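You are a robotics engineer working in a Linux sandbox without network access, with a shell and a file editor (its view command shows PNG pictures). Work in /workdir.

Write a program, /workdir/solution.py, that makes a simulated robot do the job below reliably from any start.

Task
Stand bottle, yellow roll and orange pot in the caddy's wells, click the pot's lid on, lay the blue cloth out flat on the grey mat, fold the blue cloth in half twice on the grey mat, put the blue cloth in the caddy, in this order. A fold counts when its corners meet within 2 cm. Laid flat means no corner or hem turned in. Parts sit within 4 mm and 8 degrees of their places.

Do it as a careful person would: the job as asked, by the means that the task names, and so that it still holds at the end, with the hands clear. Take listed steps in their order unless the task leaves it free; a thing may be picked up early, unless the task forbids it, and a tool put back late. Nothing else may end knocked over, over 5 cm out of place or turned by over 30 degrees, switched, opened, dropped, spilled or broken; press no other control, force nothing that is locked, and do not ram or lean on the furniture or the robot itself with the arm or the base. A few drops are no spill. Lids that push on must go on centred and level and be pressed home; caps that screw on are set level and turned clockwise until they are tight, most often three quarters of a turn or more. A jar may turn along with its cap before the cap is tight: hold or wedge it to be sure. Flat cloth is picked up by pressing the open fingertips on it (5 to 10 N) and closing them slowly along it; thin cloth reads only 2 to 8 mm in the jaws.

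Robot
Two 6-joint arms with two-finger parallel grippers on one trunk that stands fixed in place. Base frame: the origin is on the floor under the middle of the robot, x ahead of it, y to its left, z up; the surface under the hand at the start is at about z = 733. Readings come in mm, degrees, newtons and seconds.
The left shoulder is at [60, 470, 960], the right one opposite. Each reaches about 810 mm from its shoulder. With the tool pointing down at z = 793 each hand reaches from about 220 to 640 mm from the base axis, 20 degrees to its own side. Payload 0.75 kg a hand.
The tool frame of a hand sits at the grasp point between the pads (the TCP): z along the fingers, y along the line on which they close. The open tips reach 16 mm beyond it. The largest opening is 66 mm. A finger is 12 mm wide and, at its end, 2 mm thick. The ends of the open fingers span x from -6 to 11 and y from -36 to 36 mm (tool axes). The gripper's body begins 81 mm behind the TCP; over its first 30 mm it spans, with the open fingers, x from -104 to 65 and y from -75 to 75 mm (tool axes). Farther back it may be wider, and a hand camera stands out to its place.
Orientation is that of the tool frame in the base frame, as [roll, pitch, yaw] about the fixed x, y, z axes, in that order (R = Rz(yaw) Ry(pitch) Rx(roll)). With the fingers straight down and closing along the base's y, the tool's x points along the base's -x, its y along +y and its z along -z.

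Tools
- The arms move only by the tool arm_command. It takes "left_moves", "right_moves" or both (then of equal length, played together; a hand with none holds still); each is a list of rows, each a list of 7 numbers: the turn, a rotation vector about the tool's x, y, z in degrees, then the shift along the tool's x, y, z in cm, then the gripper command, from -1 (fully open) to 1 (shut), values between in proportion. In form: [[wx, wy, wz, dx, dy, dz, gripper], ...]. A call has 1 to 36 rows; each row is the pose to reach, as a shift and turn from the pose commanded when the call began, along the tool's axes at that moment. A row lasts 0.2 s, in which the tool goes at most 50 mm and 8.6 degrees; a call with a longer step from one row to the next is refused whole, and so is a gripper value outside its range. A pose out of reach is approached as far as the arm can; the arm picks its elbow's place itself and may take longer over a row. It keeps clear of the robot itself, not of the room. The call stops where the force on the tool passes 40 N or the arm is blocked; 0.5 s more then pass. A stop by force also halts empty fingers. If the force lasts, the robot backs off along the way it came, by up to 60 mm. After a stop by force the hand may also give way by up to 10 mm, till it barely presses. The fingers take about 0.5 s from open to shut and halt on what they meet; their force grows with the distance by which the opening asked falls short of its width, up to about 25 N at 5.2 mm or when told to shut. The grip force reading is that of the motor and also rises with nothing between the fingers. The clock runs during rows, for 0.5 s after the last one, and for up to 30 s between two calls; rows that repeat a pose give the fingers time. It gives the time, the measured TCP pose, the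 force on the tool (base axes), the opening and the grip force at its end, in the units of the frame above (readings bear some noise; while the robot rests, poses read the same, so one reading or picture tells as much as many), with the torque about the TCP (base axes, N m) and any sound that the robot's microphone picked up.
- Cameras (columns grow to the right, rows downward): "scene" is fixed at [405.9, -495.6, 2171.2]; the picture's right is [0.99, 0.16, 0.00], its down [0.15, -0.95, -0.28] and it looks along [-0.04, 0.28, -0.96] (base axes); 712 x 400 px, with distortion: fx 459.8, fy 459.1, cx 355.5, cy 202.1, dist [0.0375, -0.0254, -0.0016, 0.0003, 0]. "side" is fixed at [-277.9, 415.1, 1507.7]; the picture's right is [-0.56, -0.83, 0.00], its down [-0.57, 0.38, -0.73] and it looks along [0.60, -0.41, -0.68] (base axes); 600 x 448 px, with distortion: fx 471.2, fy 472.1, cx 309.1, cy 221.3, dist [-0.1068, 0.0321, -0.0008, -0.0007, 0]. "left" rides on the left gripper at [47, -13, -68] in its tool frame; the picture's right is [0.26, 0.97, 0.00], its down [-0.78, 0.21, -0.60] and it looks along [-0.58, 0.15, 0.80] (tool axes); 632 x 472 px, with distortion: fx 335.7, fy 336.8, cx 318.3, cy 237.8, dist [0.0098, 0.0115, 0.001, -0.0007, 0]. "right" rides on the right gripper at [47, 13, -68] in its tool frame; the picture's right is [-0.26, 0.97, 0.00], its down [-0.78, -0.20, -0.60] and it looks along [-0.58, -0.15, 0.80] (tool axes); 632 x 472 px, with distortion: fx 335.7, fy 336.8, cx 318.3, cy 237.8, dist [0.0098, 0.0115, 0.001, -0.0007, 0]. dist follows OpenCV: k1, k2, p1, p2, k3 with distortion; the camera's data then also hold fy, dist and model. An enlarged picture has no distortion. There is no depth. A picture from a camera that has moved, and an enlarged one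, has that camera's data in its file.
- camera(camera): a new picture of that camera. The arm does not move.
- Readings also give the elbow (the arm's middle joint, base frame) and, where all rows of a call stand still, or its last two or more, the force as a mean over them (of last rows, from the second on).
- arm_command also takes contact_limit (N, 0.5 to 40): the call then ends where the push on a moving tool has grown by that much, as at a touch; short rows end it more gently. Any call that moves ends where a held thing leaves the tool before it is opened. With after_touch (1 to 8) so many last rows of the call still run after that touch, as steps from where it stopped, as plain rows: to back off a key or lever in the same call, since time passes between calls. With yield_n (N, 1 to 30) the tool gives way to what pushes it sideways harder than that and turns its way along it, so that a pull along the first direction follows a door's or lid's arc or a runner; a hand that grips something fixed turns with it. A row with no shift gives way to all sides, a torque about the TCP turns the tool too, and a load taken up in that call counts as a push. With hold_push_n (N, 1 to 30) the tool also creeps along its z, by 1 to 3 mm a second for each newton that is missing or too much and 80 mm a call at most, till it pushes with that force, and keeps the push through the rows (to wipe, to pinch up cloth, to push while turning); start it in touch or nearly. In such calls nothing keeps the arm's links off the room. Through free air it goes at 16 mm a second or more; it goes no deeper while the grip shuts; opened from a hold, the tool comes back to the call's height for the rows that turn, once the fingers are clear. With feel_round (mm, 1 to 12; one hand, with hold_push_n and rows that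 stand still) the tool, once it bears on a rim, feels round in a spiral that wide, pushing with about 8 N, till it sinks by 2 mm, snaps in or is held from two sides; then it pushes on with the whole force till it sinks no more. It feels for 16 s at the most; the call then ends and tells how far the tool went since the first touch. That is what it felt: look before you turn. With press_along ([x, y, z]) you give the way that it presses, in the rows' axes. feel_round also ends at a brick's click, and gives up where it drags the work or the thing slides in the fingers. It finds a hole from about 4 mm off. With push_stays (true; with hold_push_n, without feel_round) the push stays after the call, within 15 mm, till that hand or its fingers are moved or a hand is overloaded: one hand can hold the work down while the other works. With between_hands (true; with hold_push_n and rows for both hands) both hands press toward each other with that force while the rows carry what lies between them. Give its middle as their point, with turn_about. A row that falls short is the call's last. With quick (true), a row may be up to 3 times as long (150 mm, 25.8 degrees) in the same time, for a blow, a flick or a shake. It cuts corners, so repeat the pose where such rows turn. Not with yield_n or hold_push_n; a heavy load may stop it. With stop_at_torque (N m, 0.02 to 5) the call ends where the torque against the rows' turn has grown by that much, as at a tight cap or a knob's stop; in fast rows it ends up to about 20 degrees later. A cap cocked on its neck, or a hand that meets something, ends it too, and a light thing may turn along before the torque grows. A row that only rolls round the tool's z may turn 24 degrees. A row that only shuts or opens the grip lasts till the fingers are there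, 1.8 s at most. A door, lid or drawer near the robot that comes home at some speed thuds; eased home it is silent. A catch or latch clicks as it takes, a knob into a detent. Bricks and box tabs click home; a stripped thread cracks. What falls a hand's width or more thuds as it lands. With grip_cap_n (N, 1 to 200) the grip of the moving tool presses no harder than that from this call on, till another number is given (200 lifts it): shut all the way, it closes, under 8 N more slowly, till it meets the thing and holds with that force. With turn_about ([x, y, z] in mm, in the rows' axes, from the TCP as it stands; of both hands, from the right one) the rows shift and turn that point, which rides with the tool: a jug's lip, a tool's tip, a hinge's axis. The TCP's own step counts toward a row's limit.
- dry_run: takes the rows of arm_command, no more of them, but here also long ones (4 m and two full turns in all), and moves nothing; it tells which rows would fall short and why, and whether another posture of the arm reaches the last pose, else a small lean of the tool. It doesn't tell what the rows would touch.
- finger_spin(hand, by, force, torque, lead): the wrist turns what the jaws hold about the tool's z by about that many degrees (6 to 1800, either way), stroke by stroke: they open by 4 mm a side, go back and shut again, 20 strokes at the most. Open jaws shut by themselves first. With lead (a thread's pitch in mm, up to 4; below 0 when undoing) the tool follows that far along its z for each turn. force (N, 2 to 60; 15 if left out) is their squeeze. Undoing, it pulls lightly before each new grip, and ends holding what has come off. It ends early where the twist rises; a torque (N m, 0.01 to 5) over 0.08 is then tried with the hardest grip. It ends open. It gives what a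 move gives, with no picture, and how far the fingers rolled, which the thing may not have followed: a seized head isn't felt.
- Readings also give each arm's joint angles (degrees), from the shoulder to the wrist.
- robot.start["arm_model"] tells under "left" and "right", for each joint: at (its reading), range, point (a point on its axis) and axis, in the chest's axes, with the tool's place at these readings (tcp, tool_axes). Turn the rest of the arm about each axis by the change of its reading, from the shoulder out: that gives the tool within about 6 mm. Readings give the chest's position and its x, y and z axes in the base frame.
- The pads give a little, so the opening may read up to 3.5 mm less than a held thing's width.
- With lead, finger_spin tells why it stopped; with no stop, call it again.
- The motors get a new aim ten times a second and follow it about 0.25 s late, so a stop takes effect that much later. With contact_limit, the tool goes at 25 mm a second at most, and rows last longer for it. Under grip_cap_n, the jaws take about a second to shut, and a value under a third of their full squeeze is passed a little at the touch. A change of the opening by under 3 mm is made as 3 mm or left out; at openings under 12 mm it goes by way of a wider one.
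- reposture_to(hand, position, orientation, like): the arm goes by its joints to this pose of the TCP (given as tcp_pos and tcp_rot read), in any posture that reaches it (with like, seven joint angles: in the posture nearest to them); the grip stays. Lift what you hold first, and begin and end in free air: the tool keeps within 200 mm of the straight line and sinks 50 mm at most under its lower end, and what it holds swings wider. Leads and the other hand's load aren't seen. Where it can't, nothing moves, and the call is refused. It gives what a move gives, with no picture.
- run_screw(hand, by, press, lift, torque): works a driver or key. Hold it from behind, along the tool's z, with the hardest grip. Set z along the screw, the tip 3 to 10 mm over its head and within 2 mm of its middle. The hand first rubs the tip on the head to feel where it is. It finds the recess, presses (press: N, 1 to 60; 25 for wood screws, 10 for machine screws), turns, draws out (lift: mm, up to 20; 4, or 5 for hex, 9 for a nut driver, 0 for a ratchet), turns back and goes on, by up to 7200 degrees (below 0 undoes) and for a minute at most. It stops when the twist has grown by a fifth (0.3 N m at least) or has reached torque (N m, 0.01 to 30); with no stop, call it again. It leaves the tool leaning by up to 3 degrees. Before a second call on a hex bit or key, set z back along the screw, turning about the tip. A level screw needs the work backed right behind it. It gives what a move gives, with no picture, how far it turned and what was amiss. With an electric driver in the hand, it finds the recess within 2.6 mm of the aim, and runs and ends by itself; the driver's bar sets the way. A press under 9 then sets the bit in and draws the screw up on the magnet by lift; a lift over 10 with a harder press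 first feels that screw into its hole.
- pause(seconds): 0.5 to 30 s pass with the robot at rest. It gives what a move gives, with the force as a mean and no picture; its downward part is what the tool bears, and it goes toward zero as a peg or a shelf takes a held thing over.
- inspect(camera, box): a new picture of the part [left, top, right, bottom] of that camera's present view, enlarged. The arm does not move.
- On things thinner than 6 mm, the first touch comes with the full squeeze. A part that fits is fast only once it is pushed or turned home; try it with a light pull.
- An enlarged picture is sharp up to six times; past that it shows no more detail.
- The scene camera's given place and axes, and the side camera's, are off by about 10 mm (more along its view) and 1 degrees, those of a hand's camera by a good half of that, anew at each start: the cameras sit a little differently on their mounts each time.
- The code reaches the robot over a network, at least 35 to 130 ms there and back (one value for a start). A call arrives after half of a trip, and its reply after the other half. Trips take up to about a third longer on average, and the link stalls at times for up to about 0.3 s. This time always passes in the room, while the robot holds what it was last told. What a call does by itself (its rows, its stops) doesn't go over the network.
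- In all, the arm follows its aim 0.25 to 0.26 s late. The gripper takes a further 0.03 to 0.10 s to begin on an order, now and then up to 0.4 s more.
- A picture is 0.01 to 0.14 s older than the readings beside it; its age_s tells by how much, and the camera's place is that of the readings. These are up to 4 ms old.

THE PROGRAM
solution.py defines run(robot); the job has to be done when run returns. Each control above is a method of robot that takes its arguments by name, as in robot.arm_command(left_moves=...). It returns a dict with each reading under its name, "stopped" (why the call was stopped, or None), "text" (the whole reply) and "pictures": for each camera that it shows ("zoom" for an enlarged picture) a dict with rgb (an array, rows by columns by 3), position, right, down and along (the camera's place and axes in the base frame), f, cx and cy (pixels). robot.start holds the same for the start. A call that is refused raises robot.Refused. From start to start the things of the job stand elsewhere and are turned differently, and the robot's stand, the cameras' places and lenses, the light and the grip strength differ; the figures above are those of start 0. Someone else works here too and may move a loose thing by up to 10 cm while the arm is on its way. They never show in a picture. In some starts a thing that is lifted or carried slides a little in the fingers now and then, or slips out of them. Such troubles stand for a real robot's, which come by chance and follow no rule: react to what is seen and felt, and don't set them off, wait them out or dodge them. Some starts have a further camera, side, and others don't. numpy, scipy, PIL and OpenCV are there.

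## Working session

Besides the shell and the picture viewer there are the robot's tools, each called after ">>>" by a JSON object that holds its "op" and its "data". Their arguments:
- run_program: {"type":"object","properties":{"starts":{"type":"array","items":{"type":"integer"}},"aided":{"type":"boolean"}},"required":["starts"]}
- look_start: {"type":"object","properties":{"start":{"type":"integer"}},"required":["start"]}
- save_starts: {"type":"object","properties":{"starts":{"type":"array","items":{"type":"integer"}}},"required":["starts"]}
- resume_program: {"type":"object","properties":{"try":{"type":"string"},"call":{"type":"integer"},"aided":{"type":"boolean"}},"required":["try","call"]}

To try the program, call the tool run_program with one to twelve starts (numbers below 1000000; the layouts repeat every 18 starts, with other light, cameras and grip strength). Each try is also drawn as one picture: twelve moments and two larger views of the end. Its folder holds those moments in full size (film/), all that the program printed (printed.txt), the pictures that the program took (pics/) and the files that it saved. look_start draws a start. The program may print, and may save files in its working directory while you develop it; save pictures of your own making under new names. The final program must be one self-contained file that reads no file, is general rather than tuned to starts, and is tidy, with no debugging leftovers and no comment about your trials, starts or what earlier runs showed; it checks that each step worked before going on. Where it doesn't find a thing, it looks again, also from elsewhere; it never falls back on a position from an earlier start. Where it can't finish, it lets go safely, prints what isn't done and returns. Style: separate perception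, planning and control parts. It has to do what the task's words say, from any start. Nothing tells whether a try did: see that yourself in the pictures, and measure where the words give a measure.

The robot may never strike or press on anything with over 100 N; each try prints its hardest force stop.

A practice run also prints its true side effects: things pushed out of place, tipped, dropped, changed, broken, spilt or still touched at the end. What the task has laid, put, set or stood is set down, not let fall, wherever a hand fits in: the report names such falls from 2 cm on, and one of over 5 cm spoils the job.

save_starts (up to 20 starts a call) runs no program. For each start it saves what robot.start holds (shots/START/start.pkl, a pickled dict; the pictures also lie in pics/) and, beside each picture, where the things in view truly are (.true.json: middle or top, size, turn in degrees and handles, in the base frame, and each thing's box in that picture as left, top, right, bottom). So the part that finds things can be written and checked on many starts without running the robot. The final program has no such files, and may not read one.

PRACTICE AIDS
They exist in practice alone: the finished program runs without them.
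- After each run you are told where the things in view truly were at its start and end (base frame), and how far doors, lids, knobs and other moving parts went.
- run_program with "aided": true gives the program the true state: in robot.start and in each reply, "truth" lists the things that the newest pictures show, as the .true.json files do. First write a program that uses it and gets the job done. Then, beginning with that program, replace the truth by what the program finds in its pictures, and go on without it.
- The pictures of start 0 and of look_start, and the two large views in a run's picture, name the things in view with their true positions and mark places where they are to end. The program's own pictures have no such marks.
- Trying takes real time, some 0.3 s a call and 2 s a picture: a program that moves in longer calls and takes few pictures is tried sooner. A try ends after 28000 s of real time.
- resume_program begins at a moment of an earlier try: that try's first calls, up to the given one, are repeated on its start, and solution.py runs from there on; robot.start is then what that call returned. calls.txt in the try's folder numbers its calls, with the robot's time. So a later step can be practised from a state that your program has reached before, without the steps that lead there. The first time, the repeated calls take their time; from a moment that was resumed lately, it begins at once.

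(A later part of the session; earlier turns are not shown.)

View /workdir/pics/m.png

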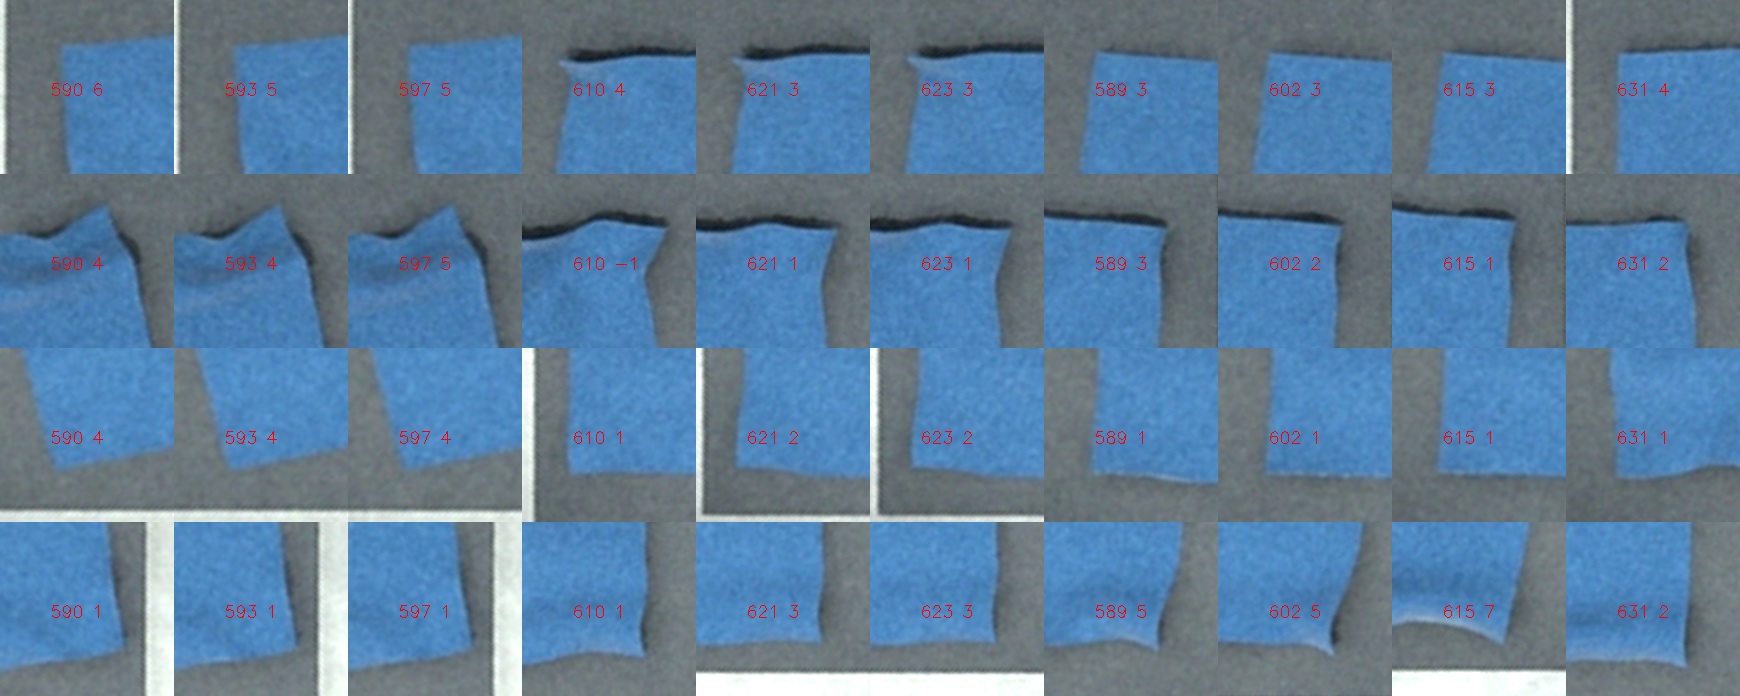

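```bash
cd /workdir; ls; wc -l src/*; cat build.py; cat src/00_head.py src/10_geometry.py
```

```text
build.py
cl.sh
dev
last.sh
montage.py
pics
runs
shots
solution.py
src
src_bak1
start0
    31 src/00_head.py
   206 src/10_geometry.py
   176 src/20_views.py
    49 src/22_colour.py
   170 src/25_calibration.py
   236 src/27_parts.py
   127 src/30_cloth_sight.py
   185 src/40_planning.py
   346 src/45_cloth_planning.py
   206 src/50_control.py
    62 src/60_setup.py
   323 src/70_parts.py
   154 src/80_cloth.py
  2271 total
import glob,sys
src=''.join(open(f).read() for f in sorted(glob.glob('/workdir/src/*.py')))
open('/workdir/dev/sol.py','w').write(src)
if len(sys.argv)>1:
    src+=open('/workdir/dev/hooks.py').read()+open(sys.argv[1]).read()
open('/workdir/solution.py','w').write(src.rstrip()+'\n')
"""Pack the cleaning caddy.

The bottle, the roll and the pot are stood in their wells, the lid is clicked on,
and the cloth is spread on the mat, folded twice and laid in the caddy's tray.
Lengths are in mm, angles in degrees, forces in N.
"""
import itertools
import math

import cv2
import numpy as np
from scipy import ndimage
from scipy.optimize import least_squares
from scipy.spatial.transform import Rotation

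TABLE_Z = 730.0
MAT_Z = 733.0
MAT_SIDE = 370.0
TIP_REACH = 16.0
TIPS = np.array([1.1, 0.0, TIP_REACH])
PADS = np.array([1.1, 0.0, 8.0])
FULL_OPENING = 66.0
# Cuts through a finger, in tool axes: z, least and greatest x, least and greatest distance from the jaw's face.
FINGER_SECTIONS = ((TIP_REACH, -4, 6.2, 0, 2), (1, -9.3, 9.1, 0.5, 9.5), (-14, -14.5, 12, 1, 17),
                   (-30, -20.5, 15, 2, 23), (-45, -26, 18, 3, 28))


class Failure(Exception):
    """A step that could not be done."""


# =============================================================================
# Geometry
# =============================================================================

UP = np.array([0.0, 0.0, 1.0])
FINGERS_DOWN = np.diag([-1.0, 1.0, -1.0])


def norm(v):
    return float(np.linalg.norm(v))


def unit(v):
    v = np.asarray(v, float)
    return v / max(norm(v), 1e-9)


def wrap(angle):
    return (angle + 180.0) % 360.0 - 180.0


def bearing(v):
    return math.degrees(math.atan2(v[1], v[0]))


def heading(angle):
    return np.array([math.cos(math.radians(angle)), math.sin(math.radians(angle))])


def left_of(v):
    return np.array([-v[1], v[0]])


def at_height(xy, z):
    """One point or an array of points of the plan, put at height z."""
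    xy = np.asarray(xy, float)[..., :2]
    return np.concatenate([xy, np.broadcast_to(z, xy.shape[:-1])[..., None]], -1)


def rotation(vector):
    """Rotation matrix of a rotation vector in degrees."""
    return cv2.Rodrigues(np.radians(np.asarray(vector, float)))[0]


def rotation_vector(matrix):
    return Rotation.from_matrix(matrix).as_rotvec(degrees=True)


def swing(start, end):
    """The least rotation that takes one direction to another."""
    axis = np.cross(start, end)
    return rotation(unit(axis) * math.degrees(math.atan2(norm(axis), np.dot(start, end))))


def tilt(pose):
    return math.degrees(math.acos(np.clip(pose[2, 2], -1, 1)))


def frame(position=(0, 0, 0), axes=None):
    pose = np.eye(4)
    pose[:3, 3] = position
    if axes is not None:
        pose[:3, :3] = axes
    return pose


def inverse(pose):
    return frame(-pose[:3, :3].T @ pose[:3, 3], pose[:3, :3].T)


def apply(pose, points):
    return np.asarray(points, float) @ pose[:3, :3].T + pose[:3, 3]


def shifted(pose, shift):
    return frame(pose[:3, 3] + shift, pose[:3, :3])


def nudged(pose, change):
    """The pose shifted by change[:3] and turned in place by change[3:]."""
    return frame(pose[:3, 3] + change[:3], rotation(change[3:]) @ pose[:3, :3])


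def plan_pose(xy, yaw, z=0.0):
    return frame(at_height(xy, z), rotation(yaw * UP))


def hand_pose(position, yaw, lean=(0.0, 0.0)):
    """Fingers down and turned by yaw, then swung by |lean| degrees to point along lean."""
    return frame(position, rotation([lean[1], -lean[0], 0.0]) @ rotation(yaw * UP) @ FINGERS_DOWN)


def yaw_and_lean(pose):
    """The inverse of hand_pose."""
    along = pose[:3, 2]
    lean = unit(along[:2]) * math.degrees(math.atan2(norm(along[:2]), -along[2]))
    level = rotation([lean[1], -lean[0], 0.0]).T @ pose[:3, :3]
    return bearing(-level[:2, 0]), lean


def pose_gap(a, b):
    return norm(a[:3, 3] - b[:3, 3]), norm(rotation_vector(a[:3, :3].T @ b[:3, :3]))


def blend(a, b, share):
    turn = rotation(share * rotation_vector(b[:3, :3] @ a[:3, :3].T))
    return frame(a[:3, 3] + share * (b[:3, 3] - a[:3, 3]), turn @ a[:3, :3])


def rectangle(half_x, half_y):
    return np.array([[half_x, half_y], [-half_x, half_y], [-half_x, -half_y], [half_x, -half_y]], float)


def plan_grid(low, high, step):
    """Points of the plan; the first index runs along x, the second along y."""
    return np.stack(np.meshgrid(np.arange(low[0], high[0], step), np.arange(low[1], high[1], step), indexing="ij"), -1)


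def box_points(xs, ys, zs, step):
    axes = [np.linspace(low, high, 1 + math.ceil(abs(high - low) / step)) for low, high in (xs, ys, zs)]
    return np.array(list(itertools.product(*axes)))


class Kinematics:
    """One arm's joint chain, with the offsets by which its motors misread it."""

    JOINTS = [0, 1, 3, 4, 5, 6]

    def __init__(self, model, chest):
        self.rest = np.array(model["at"], float)[self.JOINTS]
        self.limits = np.array(model["range"], float)[self.JOINTS]
        self.points = apply(chest, model["point"])[self.JOINTS]
        self.axes = np.array([unit(chest[:3, :3] @ model["axis"][j]) for j in self.JOINTS])
        tool_axes = Rotation.from_matrix(np.array(model["tool_axes"]).T).as_matrix()
        self.tool = chest @ frame(model["tcp"], tool_axes)
        self.shoulder, self.elbow, self.wrist = self.points[[1, 2, 4]]
        self.upper = norm(self.elbow - self.shoulder)
        self.fore = norm(self.wrist - self.elbow)
        self.hand = norm(self.tool[:3, 3] - self.wrist)
        self.rest_angles = self._link_angles(self.tool)
        self.signs = np.array([np.sign(self.axes[0, 2]), 1, 1,
                               np.sign(self.axes[3] @ (self.wrist - self.elbow)), 1,
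                               np.sign(self.axes[5] @ self.tool[:3, 2])])
        self.joint_offsets = np.zeros(6)
        self.base_offset = np.zeros(3)

    def forward(self, joints):
        pose = np.eye(4)
        for axis, point, angle in zip(self.axes, self.points, joints - self.rest):
            turn = rotation(axis * angle)
            pose = pose @ frame(point - turn @ point, turn)
        return pose @ self.tool

    def _link_angles(self, pose):
        """Azimuth, shoulder, elbow, forearm roll, wrist bend and tool roll, elbow up."""
        reach = pose[:3, 3] - self.hand * pose[:3, 2] - self.shoulder
        span = min(norm(reach), self.upper + self.fore - 1e-6)
        azimuth = bearing(reach)
        rise = math.degrees(math.atan2(reach[2], norm(reach[:2])))
        opening = math.degrees(math.acos(np.clip(
            (self.upper ** 2 + span ** 2 - self.fore ** 2) / (2 * self.upper * span), -1, 1)))
        bend = 180 - math.degrees(math.acos(np.clip(
            (self.upper ** 2 + self.fore ** 2 - span ** 2) / (2 * self.upper * self.fore), -1, 1)))
        forearm = rotation(azimuth * UP) @ rotation([0, bend - rise - opening, 0])
        wrist = forearm.T @ pose[:3, :3]
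        along = wrist[:, 2]
        roll = math.degrees(math.atan2(along[1], -along[2]))
        pitch = math.degrees(math.acos(np.clip(along[0], -1, 1)))
        if abs(roll) > 110:
            roll, pitch = wrap(roll + 180), -pitch
        rest = (rotation([roll, 0, 0]) @ rotation([0, pitch, 0])).T @ wrist
        spin = math.degrees(math.atan2(rest[2, 1], rest[1, 1]))
        return np.array([azimuth, -rise - opening, bend, roll, pitch, spin])

    def solve(self, pose):
        """Joint angles that truly put the tool at the pose."""
        angles = self._link_angles(shifted(pose, -self.base_offset))
        return wrap(self.rest + self.signs * (angles - self.rest_angles))

    def shoulder_to_wrist(self, pose):
        return pose[:3, 3] - self.hand * pose[:3, 2] - self.base_offset - self.shoulder

    def slack(self, pose):
        """How far the wrist is from the stretched arm's length, in mm."""
        return self.upper + self.fore - norm(self.shoulder_to_wrist(pose))

    def reaches(self, pose, slack=10.0):
        if self.slack(pose) < slack:
            return False
        joints = self.solve(pose) - self.joint_offsets
        return bool(np.all(joints > self.limits[:, 0] + 4) and np.all(joints < self.limits[:, 1] - 4))

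    def azimuth(self, point):
        return bearing(np.asarray(point)[:2] - self.shoulder[:2])

    def true_pose(self, read_pose, joints):
        drift = self.forward(joints + self.joint_offsets) @ inverse(self.forward(joints))
        return shifted(drift @ read_pose, self.base_offset)

    def motor_pose(self, pose, lead=0.0):
        """The pose to command for the given true one, with the joints led on by some degrees."""
        joints = self.solve(pose)
        drift = self.forward(joints - self.joint_offsets + lead) @ inverse(self.forward(joints))
        return drift @ shifted(pose, -self.base_offset)
```

```bash
cd /workdir; cat src/45_cloth_planning.py
```

```text
# =============================================================================
# Planning: holds on the cloth
# =============================================================================

NEAREST_PINCH = 258.0
HEM_DEPTH = 20.0
CORNER_INSET = 14.0
SWEEP = 27.0
NO_PLAN = (np.inf, None)


def cheapest(plans):
    """Of (cost, plan) pairs, the one that costs least."""
    return min(plans, key=lambda plan: plan[0], default=NO_PLAN)


def tips_pose(tips, yaw, lean):
    pose = hand_pose(tips, yaw, lean)
    return shifted(pose, -pose[:3, :3] @ TIPS)


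def holding_pose(arm, tips, yaw, lean, obstacles):
    """The hand with its tips at the point, leaning out as far as the arm's length and the wall ask."""
    outward = heading(arm.kinematics.azimuth(tips))
    for more in range(0, 91, 2):
        pose = tips_pose(tips, yaw, lean + more * outward)
        if arm.kinematics.reaches(pose, 14) and obstacles.wall_clearance(apply(pose, HAND_BODY)) > 10:
            return pose
    return within_reach(arm, tips_pose(tips, yaw, lean + 60 * outward))


class Jaws:
    """How open fingertips stand on the cloth, closing along the given way.

    At a hem, the inner finger stays on the anchor while the outer one, which the roll
    sets lower, closes on it from off the cloth. Elsewhere both close on the anchor.
    """

    def __init__(self, anchor, way, opening, roll=0.0, at_hem=False):
        self.anchor, self.way, self.opening, self.roll, self.at_hem = anchor, way, opening, roll, at_hem

    def middle(self, opening):
        return self.anchor - self.at_hem * self.way * opening / 2

    def varied(self, attempt):
        roll = self.roll + self.at_hem * (0, -1.5, 1.5)[attempt % 3]
        return Jaws(self.anchor, self.way, self.opening + 5 * attempt, roll, self.at_hem)


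class Pinch:
    """One hand's way of putting the jaws on the cloth."""

    def __init__(self, arm, jaws, yaw, lean):
        self.arm, self.jaws, self.yaw, self.lean = arm, jaws, yaw, lean

    def pose(self, z=CLOTH_Z, shut=False):
        jaws = self.jaws
        return tips_pose(at_height(jaws.middle(0 if shut else jaws.opening), z), self.yaw,
                         self.lean * heading(self.yaw) + jaws.roll * jaws.way)

    def varied(self, attempt):
        return Pinch(self.arm, self.jaws.varied(attempt), self.yaw, self.lean)


def plan_pinch(arm, jaws, facing, obstacles, lean=0):
    """The cost and the pinch that the arm can make with these jaws, as near to that facing and lean as may be."""
    pinches = [(0.5 * abs(other - lean) + 0.25 * abs(wrap(yaw - facing)), Pinch(arm, jaws, yaw, other))
               for yaw in (bearing(jaws.way) + 90, bearing(jaws.way) - 90) for other in range(-36, 40, 3)]
    for cost, pinch in sorted(pinches, key=lambda plan: plan[0]):
        poses = (pinch.pose(CLOTH_Z - 6), pinch.pose(CLOTH_Z - 6, shut=True), pinch.pose(CLOTH_Z + 40))
        if (all(arm.kinematics.reaches(pose, 12) for pose in poses)
                and apply(poses[0], [0, 0, -60])[0] > NEAREST_PINCH
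                and obstacles.hand_clearance(pinch.pose(), jaws.opening + 10) > 6):
            return cost, pinch
    return NO_PLAN


def plan_hem_pinch(arm, cloth, point, along, obstacles, lean=0, depth=HEM_DEPTH, roll=2.5):
    """The cost and a pinch across the hem at the point, facing along it if it can."""
    inward = left_of(along) * np.sign(left_of(along) @ (cloth.centre - point))
    plans = []
    for turn in (0, 15, -15, 30, -30):
        way = heading(bearing(inward) + turn)
        jaws = Jaws(cloth.entry(point, way, depth), way, depth + 10, roll, at_hem=True)
        cost, pinch = plan_pinch(arm, jaws, bearing(along) + turn, obstacles, lean)
        plans.append((cost + 0.6 * abs(turn), pinch))
        if cheapest(plans)[0] < 9:
            break
    return cheapest(plans)


def plan_spot_pinch(arm, spot, facing, obstacles, lean=0):
    """The cost and a pinch on the cloth's face, facing that way if it can."""
    plans = []
    for turn in sorted(range(-80, 91, 20), key=abs):
        if 0.25 * abs(turn) < cheapest(plans)[0]:
            plans.append(plan_pinch(arm, Jaws(spot, heading(facing + turn + 90), 34.0), facing, obstacles, lean))
    return cheapest(plans)


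def plan_pair(plan_left, plan_right):
    """The cost and the pinches of both hands, which lean in till they have room; each planner takes the lean."""
    for lean in (3, 9, 18, 27):
        costs, pinches = zip(plan_left(lean), plan_right(lean))
        if not all(pinches):
            break
        if room_between([pinch.pose() for pinch in pinches]) > 12:
            return sum(costs) + 0.3 * lean, pinches
    return NO_PLAN


def plan_side_pinches(arms, cloth, ends, obstacles, insets=(CORNER_INSET, CORNER_INSET)):
    """The cost and pinches across a straight side of the cloth, by its two ends."""
    left, right = (0, 1) if ends[0][1] > ends[1][1] else (1, 0)
    along = unit(ends[right] - ends[left])
    return plan_pair(
        lambda lean: plan_hem_pinch(arms[0], cloth, ends[left] + insets[left] * along, along, obstacles, lean),
        lambda lean: plan_hem_pinch(arms[1], cloth, ends[right] - insets[right] * along, -along, obstacles, lean))


def plan_spot_pinches(arms, spots, obstacles):
    """The cost and pinches on two spots of the cloth's face."""
    def plan(left, right):
        return plan_pair(lambda lean: plan_spot_pinch(arms[0], left, bearing(right - left), obstacles, lean),
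                         lambda lean: plan_spot_pinch(arms[1], right, bearing(left - right), obstacles, lean))
    left, right = sorted(spots, key=lambda spot: -spot[1])
    return plan(left, right)


class Bar:
    """The edge by which one hand or both carry the cloth; its way is square to it."""

    def __init__(self, pinches, obstacles, way=None):
        self.pinches, self.obstacles = pinches, obstacles
        self.arms = [pinch.arm for pinch in pinches]
        first, last = pinches[0].jaws.anchor, pinches[-1].jaws.anchor
        self.middle, self.length = (first + last) / 2, norm(last - first)
        self.way = bearing(last - first) + 90 if way is None else way
        self.turns = [wrap(pinch.yaw - self.way) for pinch in pinches]
        self.lean = 0.0
        self.make_room()

    def make_room(self):
        """Lean the hands in as far as they need to keep clear of each other."""
        if len(self.arms) == 2:
            for self.lean in range(4, 41, 3):
                if room_between(self.poses(np.array([350.0, 0.0]), 850, 0).values()) > 14:
                    break

    def poses(self, middle, z, way, beyond=0.0):
        """The hands' poses, in a posture that also serves so far on along the way."""
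        poses, shift = {}, at_height(beyond * heading(way), 0)
        for arm, turn in zip(self.arms, self.turns):
            inward = arm.side * heading(way - 90)
            tips = at_height(middle - self.length / 2 * inward, z)
            lean = self.lean * (1.0 if arm.side > 0 else 0.4) * inward
            poses[arm] = shifted(holding_pose(arm, tips + shift, way + turn, lean, self.obstacles), -shift)
        return poses

    def landing(self, end, way, z=MAT_Z + 6):
        """The last two stops of a way that brings the held edge down at the end."""
        last = self.poses(end, z, way, SWEEP)
        return [{arm: shifted(pose, at_height(-14 * heading(way), 6)) for arm, pose in last.items()}, last]

    def lay_stops(self, end, way, drop, drag):
        """Stops that let the hanging cloth down, its lower edge trailing, till the held edge is at the end."""
        start, top = end - (drop + drag) * heading(way), MAT_Z + drop
        touching = start + (drag + 20) * heading(way)
        stops = [(start, top + 25), (start, top + 10), (touching, top - 20),
                 ((touching + end) / 2 - 5 * heading(way), (top + MAT_Z) / 2 - 6)]
        return [self.poses(xy, z, way) for xy, z in stops] + self.landing(end, way)

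    def fold_stops(self, end, way, shares):
        """Stops on the arch that turns half of the cloth over, at these shares of the way to the end."""
        span = CLOTH_SIDE - 2 * HEM_DEPTH
        return [self.poses(end - (1 - share) * span * heading(way), MAT_Z + 105 * math.sin(math.pi * share) ** 1.2, way)
                for share in shares] + self.landing(end, way)


# =============================================================================
# Planning: spreading the cloth
# =============================================================================

def flat_place(mat):
    """Where the middle of the spread cloth is to lie: within reach, and clear of the wall and the caddy."""
    return mat.point(np.clip(440 - mat.centre[0], -20, 8), 14)


def is_flat(quad, leeway):
    """Whether the outline is the whole cloth's; a leeway of 1 lets slight wrinkles pass."""
    return (quad.lengths.min() > CLOTH_SIDE - 7 - 5 * leeway and quad.skew < 4.5 + 4 * leeway
            and quad.blunt.max() < 6 + 2 * leeway and quad.waviness < 6 + 2 * leeway and quad.cloth.spread > 0.95)


def is_on_mat(cloth, mat):
    return np.abs(mat.local(cloth.outline)).max() < MAT_SIDE / 2


class Lay:
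    """One turn at spreading: the cloth is pinched, hung up and laid down along a way."""

    def __init__(self, kind, pinches, end, way, drop, drag, longest=0.0):
        self.kind, self.pinches, self.end, self.way = kind, pinches, end, way
        self.drop, self.drag, self.longest = drop, drag, longest


class SpreadPlanner:
    """Chooses the next turn from the cloth's outline.

    Trailed by any point, a cloth ends in a true corner; trailed by that, it shows a diagonal.
    Laid by the diagonal it is a triangle, whose sides are hems. Laid by a hem it is spread.
    """

    def __init__(self, arms, mat):
        self.arms, self.mat = arms, mat
        self.last, self.best, self.stalled, self.misses = None, 0.0, 0, 0

    def plan(self, cloth, obstacles):
        self.cloth, self.obstacles = cloth, obstacles
        if self.last == "side" and not self.misses:
            self.stalled = 0 if cloth.spread > self.best + 0.03 else self.stalled + (1 if cloth.spread > 0.85 else 3)
        self.best = max(self.best, cloth.spread)
        choices = []
        if self.stalled < 6 and self.misses < 3:
            if cloth.spread > 0.62:
                choices.append(self._by_side)
            if self.last == "diagonal":
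                choices.append(self._by_apex)
            else:
                choices.append(self._by_diagonal)
        for choice in choices + [self._by_tip]:
            lay = choice()
            if lay:
                return lay
        raise Failure("the cloth lies out of both hands' reach")

    def note(self, lay, held):
        self.misses = 0 if held else self.misses + 1
        if held:
            self.last = lay.kind
            if lay.kind != "side":
                self.best, self.stalled = 0.0, 0

    def _flat_lay(self, pinches):
        end = flat_place(self.mat) + (CLOTH_SIDE / 2 - HEM_DEPTH - 3) * heading(self.mat.yaw)
        return pinches and Lay("side", pinches, end, self.mat.yaw, CLOTH_SIDE - HEM_DEPTH, 45, CLOTH_SIDE + 7)

    def _by_side(self):
        """By the straight side that looks most like a whole hem."""
        cloth, plans = self.cloth, []
        for first, last in itertools.permutations(cloth.corners(150), 2):
            length, points = norm(last.point - first.point), cloth.between(first, last)
            along = unit(last.point - first.point)
            crooked = np.abs((points - first.point) @ left_of(along)).max()
            if 225 < length < CLOTH_SIDE + 20 and crooked < 30:
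                insets = [CORNER_INSET if corner.angle < 115 else 8.0 for corner in (first, last)]
                cost, pinches = plan_side_pinches(self.arms, cloth, (first.point, last.point), self.obstacles, insets)
                doubt = sum(0.3 * max(abs(corner.angle - 90) - 15, 0) for corner in (first, last))
                doubt += 0.3 * abs(CLOTH_SIDE - length) + 0.7 * crooked + 0.25 * abs(wrap(bearing(along) + 90))
                plans.append((cost + doubt, pinches))
        return self._flat_lay(cheapest(plans)[1])

    def _by_apex(self):
        """By one end of the triangle and the upper layer at its apex."""
        cloth, ends = self.cloth, self.cloth.ends()
        heights = np.abs((cloth.outline - ends[0].point) @ left_of(unit(ends[1].point - ends[0].point)))
        apex = cloth.outline[heights > heights.max() - 12].mean(0)
        spot = apex + (36 + 6 * self.misses) * unit(cloth.centre - apex)
        plans = [plan_spot_pinches(self.arms, (end.point + 22 * end.inward, spot), self.obstacles) for end in ends]
        return self._flat_lay(cheapest(plans)[1])

    def _by_diagonal(self):
        ends = self.cloth.ends()
        if norm(ends[0].point - ends[1].point) < 350:
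            return None
        spots = [end.point + (22 + 5 * self.misses) * end.inward for end in ends]
        pinches = plan_spot_pinches(self.arms, spots, self.obstacles)[1]
        end = np.array([500.0, flat_place(self.mat)[1] + 55])
        return pinches and Lay("diagonal", pinches, end, 0.0, 200, 45, 375)

    def _by_tip(self):
        """By the sharpest tip on the right; the right hand only brings the cloth into the left one's reach."""
        cloth = self.cloth
        tips = cloth.corners() + [cloth.corner_at(index) for index in range(0, len(cloth.outline), 80)]
        tips.sort(key=lambda tip: tip.angle + 0.4 * tip.point[1])
        for arm in self.arms:
            plans = (plan_spot_pinch(arm, tip.point + (22 + 4 * self.misses) * tip.inward, bearing(tip.inward),
                                     self.obstacles)[1] for tip in tips)
            pinches = list(itertools.islice(filter(None, plans), 1 + self.misses // 2))
            if pinches and arm.side > 0:
                return Lay("tip", pinches[-1:], np.array([400.0, min(self.mat.centre[1] + 370, 360)]), 90.0, 380, 15)
            if pinches:
                return Lay("tip", pinches[-1:], np.array([400.0, self.mat.centre[1] + 60]), 90.0, 200, 0)
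        return None


# =============================================================================
# Planning: folding and stowing the cloth
# =============================================================================

HALF_SIDE = CLOTH_SIDE / 2
HEM_OVERSHOOT = 3.0


def mirrored(point, source, target):
    """Where a point by the source side lies once that side's ends are on the target side's ends."""
    along, onto = unit(source[1] - source[0]), unit(target[1] - target[0])
    offset = point - (source[0] + source[1]) / 2
    inward = left_of(onto) * np.sign(left_of(onto) @ (source[0] - target[0]))
    return (target[0] + target[1]) / 2 + (offset @ along) * onto + (abs(offset @ left_of(along)) + HEM_OVERSHOOT) * inward


def drawing_in(quad, mat):
    """How far to draw the spread cloth, along its own sides, for its far half to lie within easy reach."""
    near, far = (np.mean(quad.side(k), 0) for k in (3, 1))
    return unit(far - near) * (max(mat.centre[0] - 162, 300) + HALF_SIDE - far[0])


def far_corners(cloth, expected):
    """The ends of the hem that still lies on the mat, left and right, near where they are expected; or None."""
    along = unit(expected[1] - expected[0])
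    hem = cloth.line_near(expected[0] + 30 * along, expected[1] - 30 * along, 45)
    corners = []
    for point in expected:
        point = crossing(hem, (point, left_of(along)))
        corners.append(crossing(hem, cloth.line_near(point - 15 * left_of(along), point - 60 * left_of(along), 35)))
    whole = abs(norm(corners[1] - corners[0]) - CLOTH_SIDE) < 25 and all(abs(cloth.depth(c)) < 12 for c in corners)
    return corners if whole else None


def plan_second_fold(arms, quad, obstacles):
    """The pinch on the middle of a short side, and that side and the one it is to go on."""
    plans = []
    for arm, k in zip(arms, (2, 0)):
        source, target = quad.side(k), quad.side(k + 2)[::-1]
        middle, goal = np.mean(source, 0), np.mean(target, 0)
        along = unit(source[1] - source[0]) * -arm.side
        cost, pinch = plan_hem_pinch(arm, quad.cloth, middle, along, obstacles, depth=24, roll=6)
        if pinch:
            last = Bar([pinch], obstacles, bearing(goal - middle)).landing(mirrored(pinch.jaws.anchor, source, target),
                                                                         bearing(goal - middle))[-1][arm]
            cost += norm(yaw_and_lean(last)[1]) + 5 * max(0.0, 10 - obstacles.hand_clearance(last, 30))
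            plans.append((cost, (pinch, source, target)))
    return cheapest(plans)[1]
```

```bash
cd /workdir; cat src/80_cloth.py; cat dev/cw.py
```

```text
# =============================================================================
# Control: holding the cloth
# =============================================================================

class ClothHands:
    """Pinching, carrying, stretching and letting go of the cloth."""

    PRESS = 8.0

    def __init__(self, rig):
        self.rig = rig

    @staticmethod
    def holds(arm):
        return arm.aim_opening < 1 and arm.opening > 0.8

    def _pinch(self, pinches, travel_height):
        rig, opening = self.rig, pinches[0].jaws.opening
        rig.travel({p.arm: p.pose(CLOTH_Z + 40) for p in pinches}, height=travel_height, opening=opening)
        rig.settle({p.arm: p.pose(CLOTH_Z + 16) for p in pinches}, 1.5)
        rig.move({p.arm: p.pose(CLOTH_Z + 5) for p in pinches}, speed=40, pressing=True)
        rig.play({p.arm: [(p.arm.aim, opening)] * 8 for p in pinches}, hold_push_n=self.PRESS)
        for rows in (9, 4, 4):
            tracks = {p.arm: [(shifted(p.arm.aim, at_height(p.jaws.middle(width) - p.jaws.middle(p.arm.opening), 0)), width)
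                              for width in np.linspace(p.arm.opening, 0, rows + 1)[1:]] for p in pinches}
            if rig.play(tracks, hold_push_n=self.PRESS):
                break
        rig.move({p.arm: p.pose(CLOTH_Z + 18, shut=True) for p in pinches}, speed=60, opening=0, rest=1)

    def pinch(self, pinches, attempts=3):
        """Take hold with each hand; where one of them can't, all let go."""
        for attempt in range(attempts):
            self._pinch([p.varied(attempt) for p in pinches if not self.holds(p.arm)], 0.0 if attempt else 880.0)
            if all(self.holds(p.arm) for p in pinches):
                return True
        for p in pinches:
            if self.holds(p.arm):
                self.rig.go(p.arm, p.pose(CLOTH_Z + 4, shut=True), speed=60, pressing=True)
                self.release([p.arm], bearing(-p.jaws.way))
        return False

    def carry(self, stops, speed=150.0, **options):
        """Go through stops that give a pose for each arm; whether the hands still hold the cloth."""
        arms = list(stops[0])
        if not self.rig.move({arm: [stop[arm] for stop in stops] for arm in arms}, speed=speed, rest=1, **options):
            self.rig.move(stops[-1], speed=speed, rest=1, **options)
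        return all(map(self.holds, arms))

    def stretch(self, bar, middle, z, way, longest):
        """Draw the hands apart till the cloth holds them back, and leave the bar just that long."""
        rig, step, reached = self.rig, 7.0, None
        while bar.length < longest:
            bar.length += step
            rig.move(bar.poses(middle, z, way), speed=60, rest=1, pressing=True)
            before, reached = reached, norm(rig.left.tips - rig.right.tips)
            if before is not None and reached - before < 0.45 * step:
                bar.length = reached - 1.0
                break
        bar.make_room()

    def release(self, arms, way, opening=26.0):
        """Open so that the fingers sweep the held hem on along the way, then lift them off."""
        steps = [(width / 2, 0, width) for width in (8, 16, opening, opening)]
        steps += [(out, up, opening) for out, up in ((SWEEP - 6, 2), (SWEEP, 14), (SWEEP, 45))]
        self.rig.play({arm: [(within_reach(arm, shifted(arm.aim, at_height(out * heading(way), up))), width)
                             for out, up, width in steps] for arm in arms}, pressing=True)

    def lay(self, lay, obstacles):
        """Pinch the cloth, hang it up and lay it down; False if it couldn't be pinched."""
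        if not self.pinch(lay.pinches, 2 if len(lay.pinches) == 2 else 1):
            return False
        way = None if len(lay.pinches) == 2 else lay.pinches[0].yaw + 150
        bar = Bar(lay.pinches, obstacles, way)
        start, top = lay.end - (lay.drop + lay.drag) * heading(lay.way), MAT_Z + lay.drop + 25
        half_turned = bar.way + wrap(lay.way - bar.way) / 2
        held = self.carry([bar.poses(bar.middle, 880, bar.way), bar.poses((bar.middle + start) / 2, top, half_turned),
                           bar.poses(start, top, lay.way)], speed=200)
        if held and len(bar.arms) == 2:
            self.stretch(bar, start, top, lay.way, lay.longest)
        self.carry(bar.lay_stops(lay.end, lay.way, lay.drop, lay.drag), pressing=True)
        self.release(bar.arms, lay.way)
        return True


# =============================================================================
# Control: spreading, folding and stowing the cloth
# =============================================================================

class ClothWork:
    def __init__(self, rig, table):
        self.rig, self.table, self.mat, self.hands = rig, table, table.mat, ClothHands(rig)

    def look(self):
        """With the arms out of the way, find the cloth and the caddy."""
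        rig, mat = self.rig, self.mat
        park(rig)
        self.table.cloth_posts = []
        low, high = np.array([205, mat.centre[1] - 330]), mat.centre + (MAT_SIDE / 2 + WALL_BEYOND_MAT, 480)
        for camera in rig.fixed_views:
            cloth = find_cloth(self.table.zone_view((low, high), camera), low, high)
            if cloth:
                return self._sight(cloth.outline.min(0) - 30, cloth.outline.max(0) + 30, camera) or cloth
        raise Failure("the cloth was not found")

    def spread(self, turns=30):
        planner = SpreadPlanner(self.rig.arms, self.mat)
        nearly = 0
        for _ in range(turns):
            cloth = self.look()
            if cloth.spread > 0.93:
                if is_flat(Quad(cloth), min(nearly / 3, 1.0)) and is_on_mat(cloth, self.mat):
                    return Quad(cloth)
                nearly += 1
            obstacles = self.table.obstacles()
            lay = planner.plan(cloth, obstacles)
            planner.note(lay, self.hands.lay(lay, obstacles))
        raise Failure("the cloth could not be laid flat")

    def fold_first(self, quad):
        """Both hands take the near hem, draw the cloth in and turn the hem over on to the far one."""
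        rig, hands, obstacles = self.rig, self.hands, self.table.obstacles()
        source = quad.side(3)
        pinches = plan_side_pinches(rig.arms, quad.cloth, source, obstacles)[1]
        if not pinches or not hands.pinch(pinches):
            return
        bar, shift = Bar(pinches, obstacles), drawing_in(quad, self.mat)
        target = np.array(quad.side(1)[::-1]) + shift
        drawn = target.mean(0) + 195 * unit(shift)
        hands.carry([bar.poses(bar.middle, MAT_Z + 70, bar.way), bar.poses(drawn, MAT_Z + 140, bar.way)], speed=90)
        cloth = self._sight(target.min(0) - (85, 45), target.max(0) + (60, 45))
        target = (cloth and far_corners(cloth, target)) or target
        left, right = (mirrored(pinch.jaws.anchor, source, target) for pinch in pinches)
        way = bearing(right - left) + 90
        hands.carry(bar.fold_stops((left + right) / 2, way, (0.5, 0.65, 0.8)), speed=100, pressing=True)
        hands.release(rig.arms, way)

    def _sight(self, low, high, camera="scene"):
        view = self.rig.close_up(box_points((low[0], high[0]), (low[1], high[1]), (CLOTH_Z, CLOTH_Z), 1000), camera)
        return find_cloth(view, low, high)

    def fold_second(self, quad):
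        """One hand takes both layers of a short side and turns them over on to the other short side."""
        hands, obstacles = self.hands, self.table.obstacles()
        plan = plan_second_fold(self.rig.arms, quad, obstacles)
        if not plan or not hands.pinch(plan[:1]):
            return
        pinch, source, target = plan
        bar = Bar([pinch], obstacles, bearing(left_of(source[1] - source[0])))
        way = bearing(left_of(target[1] - target[0]))
        hands.carry(bar.fold_stops(mirrored(pinch.jaws.anchor, source, target), way, (0.2, 0.35, 0.5, 0.65, 0.8)),
                    speed=100, pressing=True)
        hands.release(bar.arms, way)


def true_corners(rig, mat):
    c = rig.robot.thing('blue cloth') if rig.robot.truth else None
    if not c: return None, None
    m = [t for t in rig.robot.start['truth'] if t['name'] == 'grey mat'][0]
    return apply(mat.pose @ inverse(plan_pose(m['top'], 0)), c['own_corners']), c['lies_open']
SHOT = {}
def watch_cloth(rig, mat):
    g = globals(); g['print'] = lambda *a: log(rig.robot.n, *a); n = itertools.count(); old = find_cloth
    def fc(view, low, high, *a, **k):
        r = old(view, low, high, *a, **k)
        if high[1] - low[1] > 700 and r: SHOT['wide'] = view; return r
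        name = '%03d' % rig.robot.n; save_view(view, 'v_' + name); SHOT['name'] = name
        lo, hi = np.array([215, mat.centre[1]-230]), np.array([mat.centre[0]+225, mat.centre[1]+470]); P = plan_grid(lo, hi, 1.0); im = 0
        for v in (SHOT.get('wide', view), view):
            px = v.project(at_height(P, 735)).astype(np.float32); part = cv2.remap(v.rgb, px[...,0], px[...,1], cv2.INTER_CUBIC)
            im = np.where(v.inside(px)[..., None], part, im)
        im = np.ascontiguousarray(im[::-1, ::-1, ::-1]).clip(0,255).astype(np.uint8); U = lambda q: (int(hi[1]-q[1]), int(hi[0]-q[0])); SHOT['U'] = U
        C, op = true_corners(rig, mat)
        if C is not None:
            for k_, q in enumerate(C):
                u = U(view.on_plane(view.project(q), 735)); cv2.circle(im, u, 2, (0,0,255), -1); cv2.putText(im, 'ABCD'[k_], (u[0]+4,u[1]-4), 0, .6, (0,0,255), 2)
        if mat.centre[1] > -900 and r is not None and r.outline[:,1].max() < mat.centre[1]+225:
            im = im[:, 245:]; U0 = U; SHOT['U'] = lambda q: (U0(q)[0]-245, U0(q)[1]); im = np.ascontiguousarray(im)
        SHOT['im'] = im; cv2.imwrite('a_' + name + '.png', im)
        t = ''
        if r:
            q = Quad(r); t = 'spread %.2f diam %.0f' % (r.spread, norm(np.subtract(*[e.point for e in r.ends()])))
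            if r.spread > .75 or SHOT.get('folding'): t += ' len %s skew %.0f blunt %s wav %.1f c %s' % (q.lengths.round(), q.skew, q.blunt, q.waviness, (q.corners.mean(0)-mat.centre).round())
        if C is not None and SHOT.get('folding'): t += ' gaps %s' % np.array([norm(a-b) for a, b in itertools.combinations(C, 2)]).round()
        log('LOOK', name, op, t, *([C.astype(int).tolist()] if SHOT.get('folding') and C is not None else []))
        return r
    g['find_cloth'] = fc
    def mark(pinches):
        if 'im' not in SHOT: return
        for p in pinches:
            j = p.jaws; a, b = (SHOT['U'](j.middle(j.opening) + s*j.way*j.opening/2) for s in (1, -1)); cv2.line(SHOT['im'], a, b, (0,255,255) if p.arm.side > 0 else (0,255,0), 2)
        cv2.imwrite('a_' + SHOT['name'] + '.png', SHOT['im'])
    def pn(r, h, ps, *a):
        mark(ps); return [(p.arm.name[0], 'hem' if p.jaws.at_hem else 'spot', 'roll', float(p.jaws.roll), 'yaw', round(p.yaw), 'lean', p.lean, '->', p.arm.opening) for p in ps]
    wrap_log(ClothHands, '_pinch', pn)
    wrap_log(SpreadPlanner, 'plan', lambda r, s, *a: (r.kind, len(r.pinches), 'stalled', s.stalled))
    wrap_log(ClothHands, 'stretch', lambda r, h, bar, *a: ('%.0f' % bar.length, 'lean', bar.lean))
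    wrap_log(ClothHands, 'carry', lambda r, h, *a: None if r else ('LOST', rig.left.opening, rig.right.opening))
def resume(robot, path):
    rig, more = load_state(robot, path); mat = Mat(*more['mat']); table = Table(rig, mat); table.caddy = Caddy(more['caddy'], PARTS)
    watch_cloth(rig, mat); return rig, mat, table, ClothWork(rig, table)
def keep_state(rig, table, name): save_state(rig, name, mat=(table.mat.centre, table.mat.yaw), caddy=table.caddy.pose)
def side_shot(rig, name, pts, cam='side'):
    if cam in rig.fixed_views: save_view(rig.close_up(pts, cam), 'a_%03d' % rig.robot.n + name)
def near_shot(rig, p, r=100, name='s', cam='side'):
    side_shot(rig, name, box_points((p[0]-r,p[0]+r),(p[1]-r,p[1]+r),(max(p[2]-r*1.4,733),p[2]+r/4),1000), cam)
def counter(name):
    p = '/workdir/dev/' + name + '.count'; k = int(open(p).read()) if os.path.exists(p) else 0; open(p, 'w').write(str(k+1)); return k
def fold2(work, quad, inset=73, depth=24, roll=6, peak=105, over=0, more=0, zend=6, opening=None):
    rig, hands, ob = work.rig, work.hands, work.table.obstacles(); L = rig.left
    source, target = quad.side(2), quad.side(0)[::-1]; along = unit(source[0]-source[1])
    pinch = plan_hem_pinch(L, quad.cloth, source[0]-inset*along, along, ob, depth=depth, roll=roll)[1]
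    if opening: pinch.jaws.opening = opening
    if not hands.pinch([pinch]): return
    bar = Bar([pinch], ob, bearing(left_of(source[1]-source[0]))); way = bearing(left_of(target[1]-target[0])); w = heading(way)
    end = mirrored(pinch.jaws.anchor, source, target) + more*w; a = pinch.jaws.anchor
    st_ = [bar.poses(a+(end-a)*s, MAT_Z+peak*math.sin(math.pi*s)**1.2, bar.way+s*wrap(way-bar.way)) for s in (.2,.35,.5,.65,.8)]
    hands.carry(st_[:3], speed=100); near_shot(rig, L.tips, 120, 'm')
    if over: tail = [bar.poses(end-50*w, MAT_Z+80, way), bar.poses(end+over*w, MAT_Z+40, way), bar.poses(end, MAT_Z+zend, way)]
    else: tail = st_[3:] + bar.landing(end, way, MAT_Z+zend)
    hands.carry(tail, speed=100, pressing=True); near_shot(rig, L.tips, 100, 'r'); log('  tips', L.tips, 'want', end, L.force)
    hands.release([L], way)
def brief(work):
    c = work.look(); q = Quad(c); C, op = true_corners(work.rig, work.mat)
    return c, q
def test_lay(work, q, style='hem', inset=35, depth=20, roll=2.5, flip=True, sweep=None, iron=False, zend=6, slack=1):
    rig, H, ob, mat = work.rig, work.hands, work.table.obstacles(), work.mat; L, R = rig.arms; P, Q = q.side(3); e = unit(Q-P); n = left_of(e)
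    def one(arm, p, e_, lean):
        if style == 'hem': return plan_hem_pinch(arm, q.cloth, p+inset*e_, e_, ob, lean, depth, roll)
        if style == 'face': return plan_pinch(arm, Jaws(p+inset*e_+depth*n, n, 30), bearing(e_), ob, lean)
        if style == 'diag': return plan_pinch(arm, Jaws(p+inset*e_+depth*n, unit(n-e_), 30), bearing(e_+n), ob, lean)
        if style == 'along': return plan_pinch(arm, Jaws(p+inset*e_+depth*n, e_, 30), 0, ob, 0)
    ps = plan_pair(lambda l: one(L, P, e, l), lambda l: one(R, Q, -e, l))[1]
    if not H.pinch(ps): return
    bar = Bar(ps, ob); bar.length = CLOTH_SIDE-2*inset-slack-(20 if style == 'diag' else 0)*.5; bar.make_room(); drop = CLOTH_SIDE-depth
    way = 0 if flip else 180; w = heading(way)
    if not flip:
        op = bar.poses; bar.poses = lambda m, z, wy, beyond=0: op(m, z, 0, -beyond)
    end = flat_place(mat)+(CLOTH_SIDE/2-depth-3)*w; start = end-(drop+45)*w
    H.carry([bar.poses(bar.middle, 880, bar.way), bar.poses(start, MAT_Z+drop+25, way)], speed=200)
    stops = bar.lay_stops(end, way, drop, 45); stops[-2:] = bar.landing(end, way, MAT_Z+zend)
    H.carry(stops, pressing=True); v = rig.hand_view(L); cv2.imwrite('h_%03d.png' % rig.robot.n, v.rgb[60:400, 110:530, ::-1]); log('  end z', L.tips[2].round(1), R.tips[2].round(1))
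    if sweep is None: H.release(bar.arms, way)
    else:
        steps = [(x/2, 0, x) for x in (8, 16, 26, 26)]+[(13+sweep*s, 0, 26) for s in (.33, .67, 1)]+[(16+sweep, 14, 26), (16+sweep, 45, 26)]
        rig.play({a: [(within_reach(a, shifted(a.aim, at_height(o*w, u))), x) for o, u, x in steps] for a in rig.arms}, pressing=True)
def lay_series(work, VARS):
    c, q = brief(work)
    for V in VARS:
        if c.spread < .8: break
        log('VAR', V); test_lay(work, q, **V); c, q = brief(work); log('    z', true_corners(work.rig, work.mat)[0][:, 2].round())
def iron(work, q, side, inset=35, depth=32, span=46, roll=-1.0, push=5, dwell=0):
    rig, ob = work.rig, work.table.obstacles(); L, R = rig.arms; P, Q = q.side(3) if side == 'near' else q.side(1)[::-1]; e = unit(Q-P)
    n = left_of(e)*(1 if side == 'near' else -1)
    def one(arm, p, e_, lean): return plan_pinch(arm, Jaws(p+inset*e_+depth*n, n, span, roll, True), bearing(e_), ob, lean)
    ps = plan_pair(lambda l: one(L, P, e, l), lambda l: one(R, Q, -e, l))[1]
    if not ps: log('no iron plan'); return
    rig.travel({p.arm: p.pose(CLOTH_Z+40, True) for p in ps}, height=880, opening=0); rig.settle({p.arm: p.pose(CLOTH_Z+16, True) for p in ps}, 1.5)
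    rig.move({p.arm: p.pose(CLOTH_Z+5, True) for p in ps}, speed=40, pressing=True)
    rig.play({p.arm: [(p.arm.aim, 0)]*8 for p in ps}, hold_push_n=push)
    ws = list(np.linspace(0, span, 13)[1:]); ws = ws[:5]+[ws[4]]*dwell+ws[5:]
    rig.play({p.arm: [(shifted(p.arm.aim, at_height(-n*w/2, 0)), w) for w in ws] for p in ps}, hold_push_n=push)
    rig.move({p.arm: shifted(p.arm.aim, 40*UP) for p in ps}, speed=60); log('  ironed', side, [p.lean for p in ps])
def zlook(work, tag):
    c, q = brief(work); log('   ', tag, 'z', true_corners(work.rig, work.mat)[0][:, 2].round()); return q
```

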